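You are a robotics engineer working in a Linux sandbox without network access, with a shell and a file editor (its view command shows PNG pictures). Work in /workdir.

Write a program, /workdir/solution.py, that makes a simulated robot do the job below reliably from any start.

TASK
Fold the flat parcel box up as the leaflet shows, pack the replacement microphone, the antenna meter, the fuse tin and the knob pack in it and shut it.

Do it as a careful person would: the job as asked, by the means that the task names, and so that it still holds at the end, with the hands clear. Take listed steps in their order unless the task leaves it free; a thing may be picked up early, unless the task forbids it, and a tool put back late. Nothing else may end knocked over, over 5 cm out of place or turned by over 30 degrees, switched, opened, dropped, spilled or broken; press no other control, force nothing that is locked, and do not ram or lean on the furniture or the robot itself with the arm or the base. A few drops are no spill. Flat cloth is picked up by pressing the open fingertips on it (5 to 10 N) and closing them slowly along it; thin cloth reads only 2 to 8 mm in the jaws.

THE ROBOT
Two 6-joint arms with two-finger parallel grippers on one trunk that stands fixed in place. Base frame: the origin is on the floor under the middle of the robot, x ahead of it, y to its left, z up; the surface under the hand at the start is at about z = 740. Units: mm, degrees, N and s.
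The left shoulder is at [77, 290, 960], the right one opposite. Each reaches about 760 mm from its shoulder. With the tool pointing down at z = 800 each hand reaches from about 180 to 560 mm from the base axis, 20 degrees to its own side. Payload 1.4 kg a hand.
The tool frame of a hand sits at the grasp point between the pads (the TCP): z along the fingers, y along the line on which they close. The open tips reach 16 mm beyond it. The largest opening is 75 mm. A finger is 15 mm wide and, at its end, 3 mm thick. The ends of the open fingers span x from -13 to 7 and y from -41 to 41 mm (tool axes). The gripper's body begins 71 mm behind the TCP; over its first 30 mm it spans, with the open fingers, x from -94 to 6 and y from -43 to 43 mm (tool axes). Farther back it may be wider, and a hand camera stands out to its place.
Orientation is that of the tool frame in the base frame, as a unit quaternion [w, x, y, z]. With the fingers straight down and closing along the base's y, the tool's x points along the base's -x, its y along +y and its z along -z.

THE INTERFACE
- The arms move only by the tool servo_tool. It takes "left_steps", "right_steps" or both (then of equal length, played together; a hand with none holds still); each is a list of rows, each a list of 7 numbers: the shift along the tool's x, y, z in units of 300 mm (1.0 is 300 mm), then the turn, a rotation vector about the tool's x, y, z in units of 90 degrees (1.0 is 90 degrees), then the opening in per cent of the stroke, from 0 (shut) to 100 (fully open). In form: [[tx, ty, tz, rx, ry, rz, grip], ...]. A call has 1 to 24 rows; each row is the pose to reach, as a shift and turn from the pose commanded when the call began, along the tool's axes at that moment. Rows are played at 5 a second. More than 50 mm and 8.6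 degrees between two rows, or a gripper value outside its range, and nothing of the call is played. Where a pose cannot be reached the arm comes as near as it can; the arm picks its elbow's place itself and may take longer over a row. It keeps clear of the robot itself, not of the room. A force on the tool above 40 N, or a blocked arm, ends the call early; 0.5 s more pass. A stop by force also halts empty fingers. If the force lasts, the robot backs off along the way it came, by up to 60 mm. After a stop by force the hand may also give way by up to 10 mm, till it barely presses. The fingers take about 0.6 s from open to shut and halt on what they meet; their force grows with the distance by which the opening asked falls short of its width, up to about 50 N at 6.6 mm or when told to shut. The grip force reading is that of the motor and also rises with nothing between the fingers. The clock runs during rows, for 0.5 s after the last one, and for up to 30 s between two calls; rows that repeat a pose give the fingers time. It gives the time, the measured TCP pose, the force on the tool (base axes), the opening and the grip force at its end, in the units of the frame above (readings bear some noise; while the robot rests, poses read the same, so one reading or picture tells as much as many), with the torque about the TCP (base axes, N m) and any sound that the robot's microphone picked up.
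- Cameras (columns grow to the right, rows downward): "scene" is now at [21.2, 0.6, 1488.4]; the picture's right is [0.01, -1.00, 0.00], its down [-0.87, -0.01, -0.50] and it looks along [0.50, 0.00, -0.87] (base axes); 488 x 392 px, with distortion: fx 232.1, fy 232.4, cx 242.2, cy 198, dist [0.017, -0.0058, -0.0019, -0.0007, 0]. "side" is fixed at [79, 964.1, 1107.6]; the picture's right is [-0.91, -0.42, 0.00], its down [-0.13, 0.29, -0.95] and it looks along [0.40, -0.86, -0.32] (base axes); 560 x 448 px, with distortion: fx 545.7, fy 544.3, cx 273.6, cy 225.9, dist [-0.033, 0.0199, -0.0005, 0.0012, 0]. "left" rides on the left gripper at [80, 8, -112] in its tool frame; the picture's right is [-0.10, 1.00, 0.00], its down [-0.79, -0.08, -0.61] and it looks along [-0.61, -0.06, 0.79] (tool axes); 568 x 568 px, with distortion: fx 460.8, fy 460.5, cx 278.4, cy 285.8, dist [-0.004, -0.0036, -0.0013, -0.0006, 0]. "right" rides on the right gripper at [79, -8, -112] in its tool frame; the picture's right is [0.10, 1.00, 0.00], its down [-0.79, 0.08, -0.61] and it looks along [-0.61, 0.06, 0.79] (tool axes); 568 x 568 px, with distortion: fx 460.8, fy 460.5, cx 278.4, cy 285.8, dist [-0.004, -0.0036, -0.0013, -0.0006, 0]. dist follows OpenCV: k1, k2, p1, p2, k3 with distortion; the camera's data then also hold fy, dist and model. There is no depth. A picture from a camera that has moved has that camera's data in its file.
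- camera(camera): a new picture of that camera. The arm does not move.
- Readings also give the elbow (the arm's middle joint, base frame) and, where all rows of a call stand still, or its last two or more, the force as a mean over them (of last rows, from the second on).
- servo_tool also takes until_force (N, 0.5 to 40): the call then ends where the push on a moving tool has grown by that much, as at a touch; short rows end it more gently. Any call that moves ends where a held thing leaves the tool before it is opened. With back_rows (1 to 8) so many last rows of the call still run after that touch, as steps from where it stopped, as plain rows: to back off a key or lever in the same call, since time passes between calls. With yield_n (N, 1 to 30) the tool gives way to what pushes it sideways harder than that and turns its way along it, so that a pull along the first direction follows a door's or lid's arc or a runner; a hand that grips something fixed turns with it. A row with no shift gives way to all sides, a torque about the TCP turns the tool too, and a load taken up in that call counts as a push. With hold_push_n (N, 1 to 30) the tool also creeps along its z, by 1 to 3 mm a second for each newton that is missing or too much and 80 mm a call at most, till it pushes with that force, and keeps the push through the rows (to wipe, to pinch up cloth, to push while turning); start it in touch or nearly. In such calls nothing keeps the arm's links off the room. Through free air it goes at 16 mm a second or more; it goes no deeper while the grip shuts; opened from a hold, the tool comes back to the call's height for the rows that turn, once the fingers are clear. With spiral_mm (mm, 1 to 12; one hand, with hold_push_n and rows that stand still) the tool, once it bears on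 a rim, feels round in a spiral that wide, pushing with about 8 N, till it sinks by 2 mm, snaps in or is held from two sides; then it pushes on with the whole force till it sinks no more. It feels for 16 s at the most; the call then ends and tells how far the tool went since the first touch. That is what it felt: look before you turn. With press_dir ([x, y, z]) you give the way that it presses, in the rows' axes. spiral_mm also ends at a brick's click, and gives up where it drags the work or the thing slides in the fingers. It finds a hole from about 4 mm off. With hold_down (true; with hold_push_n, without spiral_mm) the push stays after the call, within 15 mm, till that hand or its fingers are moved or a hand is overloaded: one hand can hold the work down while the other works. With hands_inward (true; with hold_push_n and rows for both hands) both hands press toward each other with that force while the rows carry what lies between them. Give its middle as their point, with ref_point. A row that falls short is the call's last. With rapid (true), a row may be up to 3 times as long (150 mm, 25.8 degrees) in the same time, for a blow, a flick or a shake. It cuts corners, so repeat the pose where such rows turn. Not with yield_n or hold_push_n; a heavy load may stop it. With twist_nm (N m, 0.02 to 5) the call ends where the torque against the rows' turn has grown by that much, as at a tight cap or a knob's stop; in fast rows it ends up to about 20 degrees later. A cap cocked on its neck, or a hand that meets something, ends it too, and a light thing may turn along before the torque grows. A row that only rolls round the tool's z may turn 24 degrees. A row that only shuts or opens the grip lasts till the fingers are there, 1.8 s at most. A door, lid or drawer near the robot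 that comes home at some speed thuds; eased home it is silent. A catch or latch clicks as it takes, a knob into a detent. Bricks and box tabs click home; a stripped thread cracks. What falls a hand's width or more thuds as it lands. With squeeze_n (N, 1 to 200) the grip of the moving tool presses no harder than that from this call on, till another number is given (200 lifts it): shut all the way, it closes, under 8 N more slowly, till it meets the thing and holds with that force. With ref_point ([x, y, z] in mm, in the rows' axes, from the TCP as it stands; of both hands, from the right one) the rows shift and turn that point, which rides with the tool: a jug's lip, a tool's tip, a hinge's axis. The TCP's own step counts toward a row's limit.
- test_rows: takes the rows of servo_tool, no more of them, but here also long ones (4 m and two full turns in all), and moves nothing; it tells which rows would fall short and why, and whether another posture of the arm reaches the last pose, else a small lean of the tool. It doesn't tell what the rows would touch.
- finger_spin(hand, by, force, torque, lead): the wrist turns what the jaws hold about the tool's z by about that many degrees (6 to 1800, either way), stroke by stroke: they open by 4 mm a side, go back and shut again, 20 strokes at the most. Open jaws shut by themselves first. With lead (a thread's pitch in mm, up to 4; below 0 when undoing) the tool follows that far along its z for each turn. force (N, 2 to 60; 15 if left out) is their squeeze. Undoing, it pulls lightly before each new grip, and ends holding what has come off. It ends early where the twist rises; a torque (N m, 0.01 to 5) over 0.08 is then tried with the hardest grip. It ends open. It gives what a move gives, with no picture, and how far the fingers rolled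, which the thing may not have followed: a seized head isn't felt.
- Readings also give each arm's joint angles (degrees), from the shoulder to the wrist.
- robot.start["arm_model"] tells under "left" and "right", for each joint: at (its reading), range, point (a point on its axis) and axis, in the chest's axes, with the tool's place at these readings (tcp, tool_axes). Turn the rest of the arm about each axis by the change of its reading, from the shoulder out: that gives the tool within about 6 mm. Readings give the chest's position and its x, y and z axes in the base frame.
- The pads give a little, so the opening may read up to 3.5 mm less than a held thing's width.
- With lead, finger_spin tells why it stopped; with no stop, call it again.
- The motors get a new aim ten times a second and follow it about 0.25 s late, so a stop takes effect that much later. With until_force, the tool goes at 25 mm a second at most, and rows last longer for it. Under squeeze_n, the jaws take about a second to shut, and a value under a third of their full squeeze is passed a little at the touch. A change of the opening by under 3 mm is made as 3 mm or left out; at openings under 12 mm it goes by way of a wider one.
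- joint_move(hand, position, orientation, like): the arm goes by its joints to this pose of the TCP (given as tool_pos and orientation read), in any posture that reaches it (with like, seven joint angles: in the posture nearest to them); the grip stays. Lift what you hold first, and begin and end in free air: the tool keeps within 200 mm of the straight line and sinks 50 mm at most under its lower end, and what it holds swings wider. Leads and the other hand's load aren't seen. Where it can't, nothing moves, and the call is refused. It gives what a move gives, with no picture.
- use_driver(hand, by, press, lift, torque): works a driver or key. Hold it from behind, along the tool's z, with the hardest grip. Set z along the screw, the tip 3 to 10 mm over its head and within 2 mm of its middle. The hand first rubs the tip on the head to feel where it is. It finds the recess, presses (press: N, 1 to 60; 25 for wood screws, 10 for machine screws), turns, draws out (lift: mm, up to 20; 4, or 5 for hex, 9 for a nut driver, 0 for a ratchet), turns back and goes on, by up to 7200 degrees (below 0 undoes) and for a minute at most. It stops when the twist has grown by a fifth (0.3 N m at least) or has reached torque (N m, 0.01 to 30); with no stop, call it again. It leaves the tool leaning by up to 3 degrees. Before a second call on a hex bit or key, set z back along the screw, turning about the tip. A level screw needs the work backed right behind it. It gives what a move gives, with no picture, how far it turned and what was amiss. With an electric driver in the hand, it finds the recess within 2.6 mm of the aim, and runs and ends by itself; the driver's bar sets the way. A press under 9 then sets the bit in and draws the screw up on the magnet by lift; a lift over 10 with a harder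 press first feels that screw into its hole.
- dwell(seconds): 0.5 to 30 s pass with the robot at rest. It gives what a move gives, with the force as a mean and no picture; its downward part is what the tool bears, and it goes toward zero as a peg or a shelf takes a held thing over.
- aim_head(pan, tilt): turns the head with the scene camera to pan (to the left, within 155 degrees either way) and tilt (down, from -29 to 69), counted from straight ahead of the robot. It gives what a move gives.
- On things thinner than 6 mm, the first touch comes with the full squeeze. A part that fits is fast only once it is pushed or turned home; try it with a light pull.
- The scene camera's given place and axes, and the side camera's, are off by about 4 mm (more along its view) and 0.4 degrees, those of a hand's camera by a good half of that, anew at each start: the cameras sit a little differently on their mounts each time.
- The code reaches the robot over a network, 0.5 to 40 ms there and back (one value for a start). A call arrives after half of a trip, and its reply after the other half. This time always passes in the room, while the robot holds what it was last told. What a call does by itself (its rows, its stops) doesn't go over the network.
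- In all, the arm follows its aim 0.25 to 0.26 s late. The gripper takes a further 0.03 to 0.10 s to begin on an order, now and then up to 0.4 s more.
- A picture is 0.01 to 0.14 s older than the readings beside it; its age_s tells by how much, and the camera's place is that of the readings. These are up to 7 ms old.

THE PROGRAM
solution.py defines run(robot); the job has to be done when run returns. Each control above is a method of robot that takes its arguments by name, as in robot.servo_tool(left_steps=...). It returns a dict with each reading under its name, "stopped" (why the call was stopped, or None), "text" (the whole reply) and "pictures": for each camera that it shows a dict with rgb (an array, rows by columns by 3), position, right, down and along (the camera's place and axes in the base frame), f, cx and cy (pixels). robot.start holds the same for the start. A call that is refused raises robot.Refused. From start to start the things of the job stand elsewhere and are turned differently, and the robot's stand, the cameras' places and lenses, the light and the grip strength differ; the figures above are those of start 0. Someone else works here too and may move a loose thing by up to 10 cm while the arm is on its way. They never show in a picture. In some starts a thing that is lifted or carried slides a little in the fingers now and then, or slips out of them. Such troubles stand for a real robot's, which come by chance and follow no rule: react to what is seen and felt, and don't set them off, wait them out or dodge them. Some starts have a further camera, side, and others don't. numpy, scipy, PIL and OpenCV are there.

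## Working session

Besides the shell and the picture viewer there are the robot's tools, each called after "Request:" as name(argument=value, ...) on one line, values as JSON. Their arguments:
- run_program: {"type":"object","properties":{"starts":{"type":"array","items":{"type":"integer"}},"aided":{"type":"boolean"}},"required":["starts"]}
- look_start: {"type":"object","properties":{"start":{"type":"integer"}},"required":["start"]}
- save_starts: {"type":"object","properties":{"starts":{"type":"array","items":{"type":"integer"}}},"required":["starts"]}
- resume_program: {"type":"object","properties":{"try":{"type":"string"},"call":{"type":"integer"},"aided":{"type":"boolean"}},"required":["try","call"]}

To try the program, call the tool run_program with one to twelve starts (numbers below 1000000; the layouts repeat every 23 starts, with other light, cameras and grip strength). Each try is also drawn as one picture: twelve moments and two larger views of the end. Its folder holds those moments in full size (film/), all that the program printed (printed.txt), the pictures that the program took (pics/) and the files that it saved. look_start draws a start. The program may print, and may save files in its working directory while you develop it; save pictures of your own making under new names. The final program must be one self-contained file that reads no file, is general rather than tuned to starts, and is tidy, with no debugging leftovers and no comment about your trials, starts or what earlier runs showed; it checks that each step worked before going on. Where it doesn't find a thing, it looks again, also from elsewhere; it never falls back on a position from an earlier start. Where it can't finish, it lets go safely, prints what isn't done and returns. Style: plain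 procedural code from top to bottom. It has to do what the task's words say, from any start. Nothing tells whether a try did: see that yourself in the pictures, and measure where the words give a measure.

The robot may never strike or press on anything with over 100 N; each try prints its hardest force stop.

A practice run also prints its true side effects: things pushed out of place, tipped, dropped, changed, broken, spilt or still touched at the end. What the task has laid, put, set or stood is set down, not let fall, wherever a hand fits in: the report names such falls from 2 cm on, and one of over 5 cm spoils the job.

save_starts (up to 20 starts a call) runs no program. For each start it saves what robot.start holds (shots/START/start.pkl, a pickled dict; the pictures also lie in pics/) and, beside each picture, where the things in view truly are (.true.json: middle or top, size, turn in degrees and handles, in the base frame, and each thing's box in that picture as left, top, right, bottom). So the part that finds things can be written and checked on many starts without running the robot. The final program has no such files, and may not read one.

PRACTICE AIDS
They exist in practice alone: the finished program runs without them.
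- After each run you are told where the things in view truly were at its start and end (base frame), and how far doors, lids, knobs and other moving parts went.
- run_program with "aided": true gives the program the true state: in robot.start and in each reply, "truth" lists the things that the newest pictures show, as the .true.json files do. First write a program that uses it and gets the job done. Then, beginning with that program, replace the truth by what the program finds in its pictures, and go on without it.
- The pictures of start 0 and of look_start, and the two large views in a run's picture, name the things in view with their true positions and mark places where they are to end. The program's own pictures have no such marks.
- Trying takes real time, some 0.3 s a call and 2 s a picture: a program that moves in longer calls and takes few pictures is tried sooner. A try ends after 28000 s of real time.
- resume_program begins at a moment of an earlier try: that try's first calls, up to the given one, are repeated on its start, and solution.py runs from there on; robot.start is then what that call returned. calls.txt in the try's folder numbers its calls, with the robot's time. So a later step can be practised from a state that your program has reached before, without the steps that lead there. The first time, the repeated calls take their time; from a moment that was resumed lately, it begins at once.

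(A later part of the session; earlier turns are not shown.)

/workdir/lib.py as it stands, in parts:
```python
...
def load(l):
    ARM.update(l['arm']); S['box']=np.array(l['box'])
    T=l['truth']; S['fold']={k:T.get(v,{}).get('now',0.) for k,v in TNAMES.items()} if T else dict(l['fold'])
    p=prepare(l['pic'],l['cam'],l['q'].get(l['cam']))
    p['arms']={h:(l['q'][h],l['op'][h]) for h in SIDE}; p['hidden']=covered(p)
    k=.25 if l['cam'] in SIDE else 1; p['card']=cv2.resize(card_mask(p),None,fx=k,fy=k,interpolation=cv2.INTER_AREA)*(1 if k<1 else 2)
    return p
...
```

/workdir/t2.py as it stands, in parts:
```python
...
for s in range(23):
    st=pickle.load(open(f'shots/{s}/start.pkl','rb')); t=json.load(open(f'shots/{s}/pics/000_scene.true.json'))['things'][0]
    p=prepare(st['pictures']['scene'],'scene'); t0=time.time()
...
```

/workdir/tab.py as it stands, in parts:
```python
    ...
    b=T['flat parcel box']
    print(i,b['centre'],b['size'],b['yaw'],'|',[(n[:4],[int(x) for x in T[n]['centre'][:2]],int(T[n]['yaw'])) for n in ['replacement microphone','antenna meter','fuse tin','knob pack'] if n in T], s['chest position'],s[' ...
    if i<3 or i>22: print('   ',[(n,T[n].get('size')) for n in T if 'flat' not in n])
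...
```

View /workdir/v/a.png

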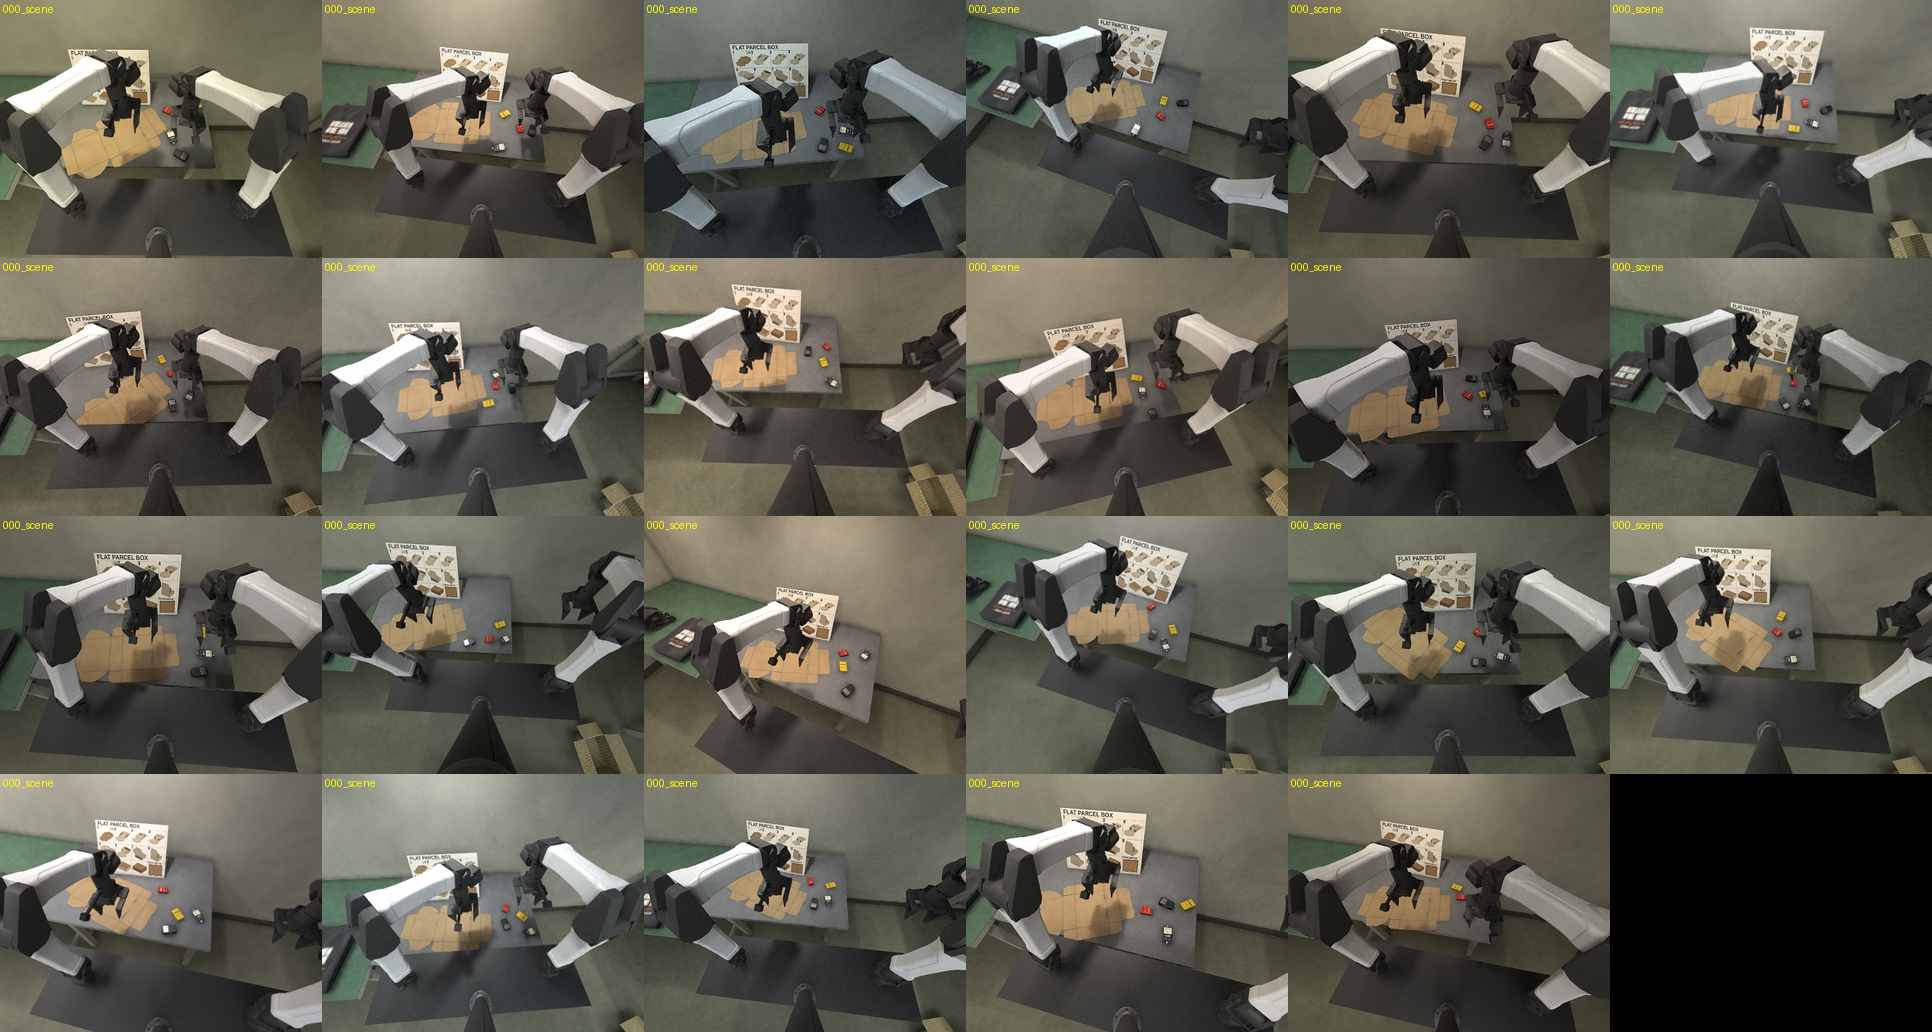

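```bash
cd /workdir && ls dev; tail -12 runs/016_start7/printed.txt | cut -c1-220; grep -l drag dev/*.py; sed -n '/def drag/,/^def /p' runs/016_start7/solution.py | head -40; cat runs/021_start7/printed.txt | cut -c1-200 | head -40
```

```text
base.py
e1.py
e10.py
e2.py
e3.py
e4.py
e5.py
e6.py
e7.py
e8.py
e9.py
mot.py
vis.py
x1.py
x10.py
x11.py
x12.py
x13.py
x14.py
x15.py
x16.py
x17.py
x2.py
x3.py
x4.py
x5.py
x6.py
x7.py
x8.py
x9.py
  File "<frozen runpy>", line 88, in _run_code
  File "solution.py", line 693, in run
    move(h, (A + 2 * Z, Rw(a)), point=inner(g), angle=1.5, force=(0, 0, -15)); st(h, a, inner(opening(h)))
    ~~~~^^^^^^^^^^^^^^^^^^^^^^^^^^^^^^^^^^^^^^^^^^^^^^^^^^^^^^^^^^^^^^^^^^^^^
  File "solution.py", line 215, in move
    return play({hand: plan(hand, stops, **how)}, **({'squeeze_n': squeeze} if squeeze else {}))
                       ~~~~^^^^^^^^^^^^^^^^^^^^
  File "solution.py", line 174, in plan
    raise GiveUp('a pose is out of the %s arm\'s reach' % hand)
<run_path>.GiveUp: a pose is out of the left arm's reach
dev/x3.py
dev/x4.py
dev/x8.py
def drag_blank(goal):
    """Press both open fingertips on the base and slide the blank toward a pose."""
    hand = 'left'
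    R = rot(Z, (S['box'][2] - goal[2]) / 2) @ leaning(hand, place(-20, 20, 0))
    go_over(hand, place(-20, 20, 45), R, 75)
    move(hand, (place(-20, 20, 12), R))
    move(hand, (place(-20, 20, 2), R), step=4)
    move(hand, (None, None), force=(0, 0, -4))
    end = to_room([-20, 20, 2], goal)
    pull = unit(end - place(-20, 20, 2)) * 2
    R = rot(Z, goal[2] - S['box'][2]) @ R
    move(hand, (end, R), step=8, angle=2.5, force=pull - 4 * Z, rest=2)
    move(hand, (where(hand) + 50 * Z, R), step=15)


# ---- dev helpers
import pickle, os, time, sys
np.set_printoptions(precision=1, suppress=True, linewidth=200)
LOG = []; CALLS = []; TRUTH = {}
START = int(os.getcwd().split('start')[-1].split('_')[0]) if 'start' in os.getcwd() else -1
_call = call
def call(name, **a):
now 0.1 lean 8
[93] press l [-92.6  21.2   4.9] e [-3.1  1.2  0.9] r [-0.   0.7  0.1] F [ 1  3 25] op 74.5 0.1  box [426, 161, 742] 6 0 
  NOTE 94 stopped in row 5 (left hand): the force on the tool passed its limit at 40 N (the readings are from after the stop); the commanded pose is now the measured one []
[94] sq l [-96.7  20.    4.1] e [ 0.  0. -0.] r [0. 0. 0.] F [-1  0  4] op 63.7 0.7  box [426, 161, 741] 6 0 
[95] roll 18 l [-102.    20.5    4.6] e [-4.7  0.5 -0.7] r [ 0.2  0.9 -0.1] F [-4  0 16] op 55.6 13.5 LS=20 box [428, 161, 741] 6 0 
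[96] back l [-103.2   20.9    4.1] e [-9.7  0.9  0.1] r [ 0.1  2.  -0.1] F [ 1  0 13] op 55.6 14.0 LS=7 box [428, 161, 741] 6 0 
[97] open l [-94.4  19.1   7.8] e [-0.9 -0.9  0.8] r [ 0.   0.6 -0.1] F [3 0 0] op 74.5 0.1 LS=4 box [428, 161, 741] 6 0 
[98] clear l [-124.1   16.7   39.6] e [ 3.9 -3.3  2.9] r [-0.5 -0.9 -0.3] F [ 0  1 -2] op 74.5 0.0 LS=4 box [428, 161, 741] 6 0 
now 4.4 lean 9
[108] press l [-91.7  24.4   4.7] e [-2.3  4.4  0.7] r [-0.1  0.7  0.9] F [ 2  1 23] op 74.2 0.0 LS=4 box [428, 161, 741] 6 0 
[109] sq l [-98.7  23.7   3.6] e [-5.3  3.7 -0.4] r [0.1 1.5 0.9] F [-4  3 21] op 64.0 11.0 LS=4 box [427, 161, 741] 6 0 
[111] roll 44 l [-99.   21.9   4.2] e [-2.7  1.9 -2.5] r [ 0.6 -0.2  0.3] F [-4  0 15] op 56.3 12.0 LS=49 box [429, 162, 741] 6 0 
[112] back l [-100.3   22.8    4.6] e [-6.8  2.8  0.6] r [0.2 1.7 0.6] F [ 0  0 14] op 56.3 11.1 LS=25 box [429, 162, 741] 6 0 
[113] open l [-94.9  17.8   5.5] e [-1.4 -2.2 -1.5] r [-0.4  0.4  0.1] F [ 3 -1 -2] op 74.9 0.1 LS=20 box [429, 162, 741] 6 0 
[114] clear l [-125.1   19.1   59.2] e [ 2.9 -0.9 -0. ] r [-0.3 -0.8  0. ] F [ 0  1 -1] op 74.9 0.0 LS=20 box [429, 162, 741] 6 0 
now 20.4 lean 9
[121] press l [-90.7  22.    4.6] e [-3.1  2.   0.6] r [0.4 0.3 0. ] F [ 1  2 23] op 74.5 0.0 LS=20 box [429, 162, 741] 6 0 
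[122] sq l [-97.1  22.3   3.4] e [-6.5  2.3 -0.7] r [0.4 1.5 0.4] F [-3  0 21] op 66.1 7.2 LS=20 box [429, 162, 741] 6 0 
[124] roll 44 l [-97.6  20.2   3.9] e [ 0.   0.2 -4.1] r [ 0.2 -0.5  0.2] F [-4 -1 16] op 54.6 12.0 LS=61 box [430, 162, 741] 6 0 
[125] back l [-100.2   20.8    4.3] e [-6.7  0.8  0.3] r [-0.3  1.3  0.3] F [ 0  0 15] op 54.6 11.2 LS=32 box [430, 162, 741] 6 0 
[126] open l [-93.9  18.7   5.8] e [-0.4 -1.3 -1.2] r [-0.5  0.3  0.2] F [ 3  0 -1] op 74.5 0.1 LS=31 box [430, 162, 741] 6 0 
[127] clear l [-122.8   17.7   77.9] e [ 5.2 -2.3  2.7] r [-0.9 -1.7 -0. ] F [1 2 0] op 74.5 0.0 LS=31 box [430, 162, 741] 6 0 
now 31.6 lean 10
[137] press l [-83.9  19.2   6.3] e [ 1.  -0.8  2.3] r [-0.1 -0.3 -0. ] F [ 2  2 22] op 74.2 0.0 LS=31 box [430, 162, 741] 6 0 
[138] sq l [-94.8  19.6   3.4] e [-4.3 -0.4 -0.7] r [0.1 1.3 0.2] F [-1  0 17] op 60.9 6.5 LS=31 box [429, 162, 741] 6 0 
[140] roll 44 l [-98.   18.6   5.6] e [ 1.8 -1.4 -4.5] r [ 0.3 -0.7  0.2] F [-4 -1 16] op 43.4 8.4 LS=81 box [430, 162, 741] 6 0 
[141] back l [-98.1  19.2   6. ] e [-4.6 -0.8  2. ] r [-0.3  0.7 -0.1] F [-1 -1 13] op 37.8 3.6 LS=56 box [430, 162, 741] 6 0 
[142] open l [-93.9  17.3   7.7] e [-0.4 -2.7  0.7] r [-0.6 -0.  -0.1] F [ 3  0 -1] op 74.9 0.0 LS=43 box [430, 163, 741] 6 0 
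[143] clear l [-122.7   16.3   87.8] e [ 5.3 -3.7  1.4] r [-0.8 -1.3 -0.1] F [ 1  1 -2] op 74.9 0.0 LS=43 box [430, 163, 741] 6 0 
now 43.8 lean 11
[148] around l [-125.4   19.    23.6] e [ 0.6 -1.   0.5] r [-0.4 -0.2 -0.1] F [ 2 -2 -1] op 50.8 0.0 LS=43 box [430, 163, 741] 6 0 
[149] gripped l [-106.2   15.8   35. ] e [19.8 -4.2 11.9] r [-1.2 -4.9  0.4] F [0 0 0] op 2.4 27.1 LS=72 box [432, 162, 742] 6 0 
[150] upright l [-77.1  17.5  34.4] e [19.4 -2.5 10.9] r [-0.8 -4.1  0.8] F [-3  3  7] op 2.4 26.9 LS=83 box [431, 162, 741] 6 0 
[151] carried l [-70.8   5.5  36.5] e [ 25.7 -14.5  13. ] r [-3.5 -5.5  0.2] F [ 2 -4  4] op 2.4 27.4 BW=2 LS=82 box [420, 167, 744] -1 2 
[152] over 136 l [-62.7   7.6  27.2] e [ 18.  -12.4  10.4] r [-3.2 -3.3  2.6] F [1 0 5] op 2.4 26.9 LS=130 box [403, 171, 741] -1 0 
[153] waited l [-63.5   7.7  27.1] e [ 17.2 -12.3  10.3] r [-3.2 -3.2  2.5] F [ 2 -1  6] op 2.4 26.4 LS=130 box [402, 171, 741] -1 0 
[159] back l [-110.2   12.7   33.4] e [-9.6 -7.3 10.3] r [-2.4  1.8 -0.8] F [-8  7 38] op 2.4 26.9 LS=80 box [382, 174, 741] -1 0 
[161] rest l [-99.9  20.7  86.7] e [12.4  0.7  1.7] r [ 0.7 -3.   1.4] F [ 0  1 -2] op 40.2 0.1 LS=76 box [384, 173, 742] -1 0 
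MARK near call 162 t 230.6
now 0.1 lean 9
```

```bash
cd /workdir && cat > t17.py <<'E'
from lib import *
N=['replacement microphone','antenna meter','fuse tin','knob pack']
rows=[]
for cam,pad,size in ('scene',22,130),('right',130,190):
  for n in N:
    ims=[]
    for i in list(range(26)):
        for f in glob.glob(f'shots/{i}/pics/*{cam}.true.json'):
            for t in json.load(open(f))['things']:
                if t['name']==n:
                    b=t.get('box') or t.get('bbox'); im=np.array(Image.open(f.replace('.true.json','.png')).convert('RGB'))
                    cx,cy=int((b[0]+b[2])/2),int((b[1]+b[3])/2)
                    c=cv2.getRectSubPix(im,(2*pad,2*pad),(cx,cy)); ims.append(cv2.resize(c,(size,size),interpolation=cv2.INTER_CUBIC))
    k=1900//size; ims=(ims+[np.zeros((size,size,3),np.uint8)]*k)[:k]
    r=np.hstack(ims); rows.append(np.pad(r,((0,0),(0,1900-r.shape[1]),(0,0))))
Image.fromarray(np.vstack(rows)).save('v/a.png')
E
python t17.py
```

```text
Traceback (most recent call last):
  File "/workdir/t17.py", line 12, in <module>
    cx,cy=int((b[0]+b[2])/2),int((b[1]+b[3])/2)
               ~^^^
TypeError: 'NoneType' object is not subscriptable
```

View /workdir/v/a.png

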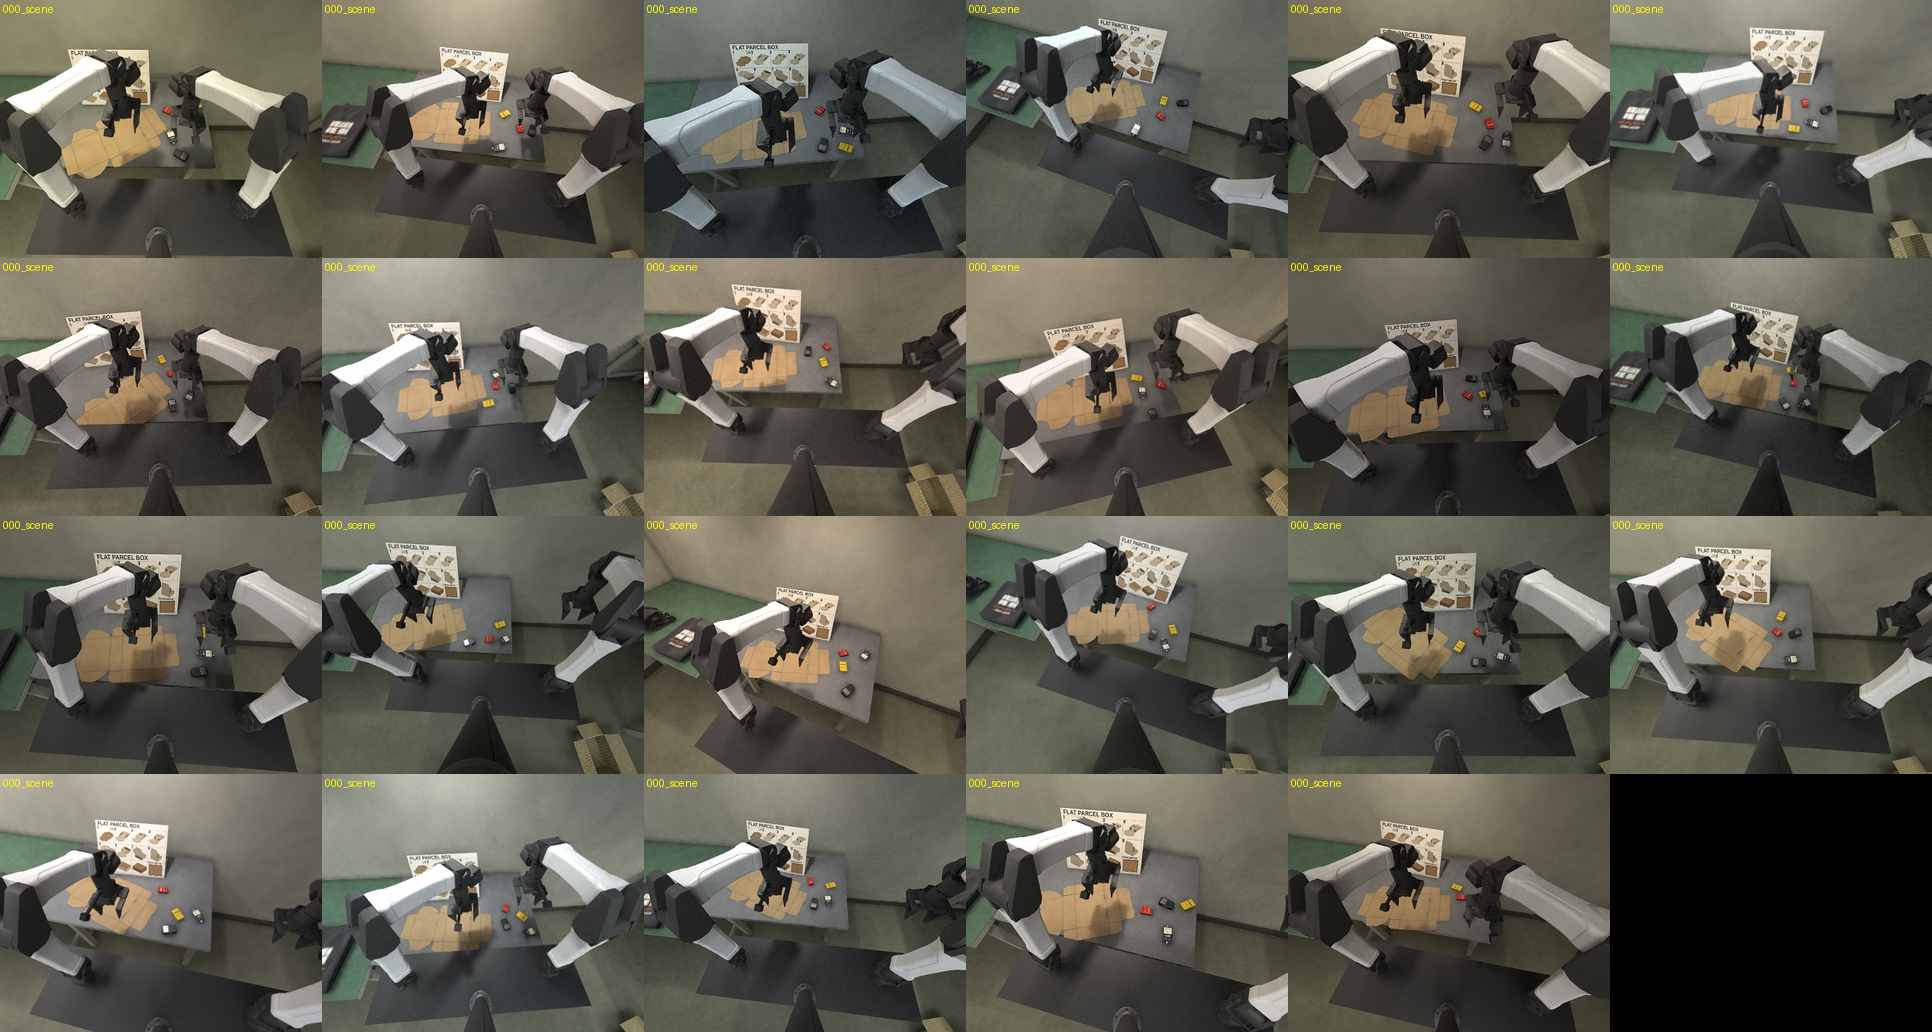

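```bash
cd /workdir; ls; wc -l src/*.py dev/*.py; cat mk.sh; cat src/a_kin.py src/b_move.py
```

```text
__pycache__
arm.py
cal1.py
cal2.py
cal3.py
cal_views.pkl
ck
dev
ds.py
fit7.pkl
geo.py
lib.py
mk.sh
mont.py
off.py
pics
runs
shots
solution.py
src
start0
t1.py
t10.py
t11.py
t12.py
t13.py
t14.py
t15.py
t16.py
t17.py
t2.py
t3.py
t4.py
t5.py
t6.py
t7.py
t8.py
t9.py
tab.py
v
   100 src/a_kin.py
   187 src/b_move.py
   290 src/c_see.py
   232 src/cc_track.py
   167 src/d_survey.py
    74 src/dbg.py
   248 src/e_fold.py
   184 src/f_lid.py
   124 dev/base.py
    19 dev/e1.py
    22 dev/e10.py
    28 dev/e2.py
    25 dev/e3.py
    19 dev/e4.py
    18 dev/e5.py
    17 dev/e6.py
    27 dev/e7.py
    14 dev/e8.py
    21 dev/e9.py
    78 dev/mot.py
    13 dev/vis.py
    21 dev/x1.py
    14 dev/x10.py
    25 dev/x11.py
     6 dev/x12.py
    22 dev/x13.py
    19 dev/x14.py
    14 dev/x15.py
    10 dev/x16.py
     9 dev/x17.py
    18 dev/x2.py
    23 dev/x3.py
    11 dev/x4.py
    29 dev/x5.py
    19 dev/x6.py
    17 dev/x7.py
    12 dev/x8.py
    24 dev/x9.py
  2200 total
#!/bin/bash
cd /workdir; cat src/a_kin.py src/b_move.py src/c_see.py src/cc_track.py $(ls src/[d-z]_*.py 2>/dev/null) src/dbg.py "$@" > solution.py; python -m py_compile solution.py
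"""Fold the flat parcel box, pack the four things in it and shut it."""
import cv2
import numpy as np
from scipy.ndimage import gaussian_filter, gaussian_filter1d, map_coordinates
from scipy.optimize import least_squares
from scipy.spatial import cKDTree
from scipy.spatial.transform import Rotation

# ---------------------------------------------------------------- geometry

X, Y, Z = np.eye(3)
DOWN = np.diag([-1., 1., -1.])
SIDE = {'left': 1, 'right': -1}
LIMITS = np.array([[-148, 173], [-88, 118], [2, 175], [-88, 88], [2, 178], [-118, 118]], float)
STIFFNESS = np.array([80., 80, 80, 10, 10, 10])      # N m per radian
FRICTION = np.array([.45, 1.3, .8, .75, .7, .8])     # degrees by which a joint trails its aim
BACKLASH = np.array([.17, 0, 0, .05, .1, .16])
TIP = np.array([.5, 0, 16])                          # middle of the finger ends, tool frame
HULL = np.array([[x, y * s, z] for s in (-1, 1) for x, y, z in
                 [(0, 41, 16), (-94, 62, -52), (7, 62, -52), (98, 26, -100), (-94, 43, -110)]], float)
TABLE = 740.


def unit(v):
    return np.asarray(v, float) / np.linalg.norm(v)


def turn(vector):
    """Rotation matrix of a rotation vector in degrees."""
    return cv2.Rodrigues(np.radians(np.asarray(vector, float)))[0]


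def rot(axis, degrees):
    return turn(unit(axis) * degrees)


def turn_of(R):
    return np.degrees(Rotation.from_matrix(R).as_rotvec())


def frame(z, x):
    """Tool axes with the fingers along z and the camera's side toward x."""
    z = unit(z)
    x = unit(x - z * np.dot(x, z))
    return np.array([x, np.cross(z, x), z]).T


def forward(hand, q):
    """TCP, tool axes, joint places and joint axes at the joint angles q."""
    s = SIDE[hand]
    R = rot(Z, -s * q[0])
    p1 = np.array([60., 300 * s, 960])
    p2 = p1 + R[:, 0] * 20
    axes = [-s * Z, R[:, 1], R[:, 1], R[:, 1]]
    R = R @ rot(Y, q[1])
    p3 = p2 + R[:, 2] * 264
    R = R @ rot(Y, q[2] - 90)
    p4 = p3 + R @ [245, 0, 60]
    R = R @ rot(Y, q[3] - 90)
    p5 = p4 - R[:, 2] * 74
    axes.append(s * R[:, 0])
    R = R @ rot(X, s * (q[4] - 90))
    axes.append(s * R[:, 2])
    R = R @ rot(Z, s * q[5])
    return p5 + R @ [-44, 0, -166.3], R @ DOWN, np.array([p1, p2, p3, p4, p5, p5]), np.array(axes)


def inverse(hand, p, R):
    """Joint angles for a tool pose, and the room left to the nearest limit (below 0: out of reach)."""
    s = SIDE[hand]
    wrist = p - 44 * R[:, 0] - 166.3 * R[:, 2] - [60, 300 * s, 960]
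    azimuth = np.degrees(np.arctan2(wrist[1], wrist[0]))
    M = rot(Z, -azimuth) @ R @ DOWN
    lean = np.degrees(np.arcsin(np.clip(-M[1, 2], -1, 1)))
    pitch = np.degrees(np.arctan2(M[0, 2], M[2, 2]))
    M = rot(X, -lean) @ rot(Y, -pitch) @ M
    r = np.hypot(wrist[0], wrist[1]) - 20 + 74 * np.sin(np.radians(pitch))
    z = wrist[2] + 74 * np.cos(np.radians(pitch))
    span, fore = np.hypot(r, z), np.hypot(245, 60)
    bend = np.arccos(np.clip((span ** 2 - 264 ** 2 - fore ** 2) / (2 * 264 * fore), -1, 1))
    q2 = np.degrees(np.arctan2(r, z) - np.arctan2(fore * np.sin(bend), 264 + fore * np.cos(bend)))
    q3 = np.degrees(bend + np.arctan2(60, 245))
    q = np.array([-s * azimuth, q2, q3, pitch + 180 - q2 - q3, 90 + s * lean,
                  s * np.degrees(np.arctan2(M[1, 0], M[0, 0]))])
    return q, min((q - LIMITS[:, 0]).min(), (LIMITS[:, 1] - q).min(), 258 + fore - span)


def balls(hand, q, gap):
    """The arm as a set of balls: their middles and radii."""
    p, R, places, axes = forward(hand, q)
    tool = lambda *point: p + R @ point
    rods = [(places[1], places[2], 45, 6), (places[2], places[2], 60, 1), (places[2], places[3], 40, 7),
            (places[3], places[4], 38, 3), (places[4], places[4] + axes[4] * SIDE[hand] * 62, 36, 3),
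            (tool(-44, 0, -90), tool(-44, 0, -170), 32, 4), (tool(0, 0, -125), tool(82, 0, -118), 22, 4)]
    rods += [(tool(x, -27, -87), tool(x, 27, -87), 21, 3) for x in (-10, -44, -78)]
    for s in (-1, 1):
        rods += [(tool(0, s * gap / 2, 8), tool(-30, s * (gap / 2 + 4), -32), 13, 4),
                 (tool(-8, s * (gap / 2 + 9), -54), tool(-56, s * (gap / 2 + 9), -54), 17, 3)]
    return (np.vstack([np.linspace(a, b, n) for a, b, radius, n in rods]),
            np.concatenate([[radius] * n for a, b, radius, n in rods]))

# ---------------------------------------------------------------- moving

S = {}       # the robot, its newest readings and what is known of the room
ARM = {}     # for each hand: its calibration and what it was last told


class GiveUp(Exception):
    pass


def call(name, **arguments):
    reply = getattr(S['robot'], name)(**arguments)
    S['read'] = {**S['read'], **reply}
    return reply


def motors(hand):
    return np.delete(np.array(S['read'][hand + '_joint angles'], float), 2)


def joints(hand):
    return motors(hand) - BACKLASH * np.clip((ARM[hand]['told'] - motors(hand)) / .2, -1, 1)


def opening(hand):
    return S['read'][hand + '_opening']


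def true_pose(hand, q):
    p, R = forward(hand, q + ARM[hand]['offset'])[:2]
    return p + ARM[hand]['shift'], R


def solve(hand, p, R):
    """Joint readings at which the tool truly has this pose, and the room to the limits."""
    q, room = inverse(hand, p - ARM[hand]['shift'], R)
    q = q - ARM[hand]['offset']
    return q, min(room + 4, (q - LIMITS[:, 0]).min(), (LIMITS[:, 1] - q).min())


def where(hand, point=TIP):
    p, R = true_pose(hand, joints(hand))
    return p + R @ point


def arm_gap(readings, gaps):
    """The room between the two arms at these joint readings and openings."""
    (a, r), (b, s) = (balls(hand, readings[hand] + ARM[hand]['offset'], gaps[hand]) for hand in SIDE)
    apart = a[:, None] - b + ARM['left']['shift'] - ARM['right']['shift']
    return (np.linalg.norm(apart, axis=2) - r[:, None] - s).min()


def yielding(hand, q, force, point):
    """By how many degrees the soft joints must be overdriven to push with this force at a tool point."""
    p, R, places, axes = forward(hand, q)
    return np.degrees((np.cross(p + R @ point - places, force) * axes).sum(1) / 1000 / STIFFNESS)


def take_over(hand):
    """Start planning from where the arm stands."""
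    q = motors(hand)
    ARM[hand].update(q=q, told=q, way=np.zeros(6), push=np.zeros(6), force=np.zeros(3))


def begin(robot):
    S.update(robot=robot, read=dict(robot.start))
    for hand in SIDE:
        ARM[hand] = dict(offset=np.zeros(6), shift=np.zeros(3), mount=np.zeros(6), grip=100.,
                         lead=FRICTION.copy(), sag=np.zeros(6))
        take_over(hand)


def aim(hand, q, push, grip):
    """One row: the joint aims that bring the arm to q against its friction."""
    arm = ARM[hand]
    arm['way'] = np.clip(arm['way'] + (q + push - arm['q'] - arm['push']) / .15, -1, 1)
    arm.update(q=q, push=push)
    told = q + arm['lead'] * arm['way'] + arm['sag'] + push
    return np.clip(told, LIMITS[:, 0] + .7, LIMITS[:, 1] - .7), grip, q


def plan(hand, stops, point=TIP, step=35., angle=7., gap=None, force=(0, 0, 0), rest=0, rows=1):
    """Rows that carry a tool point in straight lines through stops, each a place and tool axes."""
    arm = ARM[hand]
    p0, R0 = true_pose(hand, arm['q'])
    p0, push0, poses = p0 + R0 @ point, arm['push'], []
    for p, R in stops:
        p, R = p0 if p is None else p, R0 if R is None else R
        spin = turn_of(R0.T @ R)
        n = int(np.ceil(max(np.linalg.norm(p - p0) / step, np.linalg.norm(spin) / angle, rows)))
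        poses += [(p0 + (p - p0) * i / n, R0 @ turn(spin * i / n)) for i in range(1, n + 1)]
        p0, R0 = p, R
    path = [solve(hand, p - R @ point, R) for p, R in poses]
    if min(room for q, room in path) < -3:
        raise GiveUp('a pose is out of the %s arm\'s reach' % hand)
    grip = arm['grip'] if gap is None else gap / .75
    aims, arm['force'] = [], np.array(force, float)
    for i, (q, room) in enumerate(path):
        share = min(1., (i + 1) / min(len(path), max(rows, 3)))
        push = push0 * (1 - share) + yielding(hand, q, arm['force'], point) * share
        aims.append(aim(hand, q, push, grip))
    return aims + aims[-1:] * rest


def play(plans, **options):
    """Play the rows of one hand or of both. Tells whether all of them ran."""
    queue = {hand: [] for hand in plans}
    last = {hand: ARM[hand]['told'] for hand in plans}
    for i in range(max(map(len, plans.values()))):
        rows = {hand: plans[hand][min(i, len(plans[hand]) - 1)] for hand in plans}
        room = arm_gap({hand: rows[hand][2] if hand in rows else ARM[hand]['q'] for hand in SIDE},
                       {hand: max(rows[hand][1] * .75 if hand in rows else 0, opening(hand)) for hand in SIDE})
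        S['room'] = min(S.get('room', 999), room)
        if room < 0:
            for hand in plans:
                ARM[hand]['q'] = motors(hand)
            raise GiveUp('the arms would touch')
        pairs = [(forward(hand, last[hand]), forward(hand, rows[hand][0])) for hand in plans]
        n = int(max(max(np.linalg.norm(b[0] - a[0]) / 44, np.linalg.norm(turn_of(a[1].T @ b[1])) / 7.8)
                    for a, b in pairs)) + 1
        for hand, (q, grip, _) in rows.items():
            queue[hand] += [(last[hand] + (q - last[hand]) * j / n, grip) for j in range(1, n + 1)]
            last[hand] = q
    for first in range(0, max(map(len, queue.values())), 20):
        steps = {}
        for hand in plans:
            p0, R0 = forward(hand, ARM[hand]['told'])[:2]
            steps[hand + '_steps'] = []
            for q, grip in queue[hand][first:first + 20]:
                p, R = forward(hand, q)[:2]
                row = [*R0.T @ (p - p0) / 300, *turn_of(R0.T @ R) / 90, np.clip(grip, 0, 100)]
                steps[hand + '_steps'].append([float(value) for value in row])
                ARM[hand].update(told=q, grip=grip)
        reply = call('servo_tool', **steps, **options)
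        if reply['stopped'] or any('reach' in key for key in reply):
            for hand in SIDE if reply['stopped'] else plans:
                take_over(hand)
            return False
    return True


def move(hand, *stops, squeeze=None, **how):
    return play({hand: plan(hand, stops, **how)}, **({'squeeze_n': squeeze} if squeeze else {}))


def steer(hand, stop, point=TIP, most=6., **how):
    """A short move against a springy load: what the arm falls short by raises the push of the next one."""
    arm = ARM[hand]
    move(hand, stop, point=point, force=arm['force'], **how)
    p, R = true_pose(hand, arm['q'])
    miss = p + R @ point - where(hand, point)
    p, R, places, axes = forward(hand, arm['q'])
    levers = np.cross(axes, p + R @ point - places)
    give = levers.T @ (levers / STIFFNESS[:, None]) / 1000
    force = arm['force'] + .7 * np.linalg.solve(give + np.eye(3) * .7, miss)
    arm['force'] = force * min(1., most / max(np.linalg.norm(force), 1e-9))
    return miss


def swing(hand, p, R, gap=None, point=TIP):
    """Go through free air by the joints."""
    arm = ARM[hand]
    start, (goal, room) = arm['q'], solve(hand, p - R @ point, R)
    if room < -3:
        raise GiveUp('a pose is out of the %s arm\'s reach' % hand)
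    n = int(np.abs(goal - start).max() / 7) + 1
    grip = arm['grip'] if gap is None else gap / .75
    return play({hand: [aim(hand, start + (goal - start) * i / n, np.zeros(6), grip) for i in range(1, n + 1)]})


def settle(hand, point=TIP, within=1.):
    """In free air, learn the joints' friction and sag till the arm stands where it should."""
    arm = ARM[hand]
    play({hand: [aim(hand, arm['q'], arm['push'], arm['grip'])]})
    for _ in range(4):
        p, R = true_pose(hand, arm['q'])
        miss = arm['q'] - joints(hand)
        if np.linalg.norm(p + R @ point - where(hand, point)) < within and np.abs(miss).max() < .45:
            break
        off = np.abs(miss) > [.09, .09, .09, .17, .17, .25]
        lesson = np.clip(miss, -.6, .6) * (np.abs(arm['way']) > .9) * off
        arm['lead'] = np.clip(arm['lead'] + lesson * arm['way'] / 2, .3 * FRICTION, 2 * FRICTION)
        arm['sag'] = np.clip(arm['sag'] + lesson / 2, -1.5, 1.5)
        arm['way'] = np.where(off, np.sign(miss), arm['way'])
        play({hand: [aim(hand, arm['q'], arm['push'], arm['grip'])] * 2})
```

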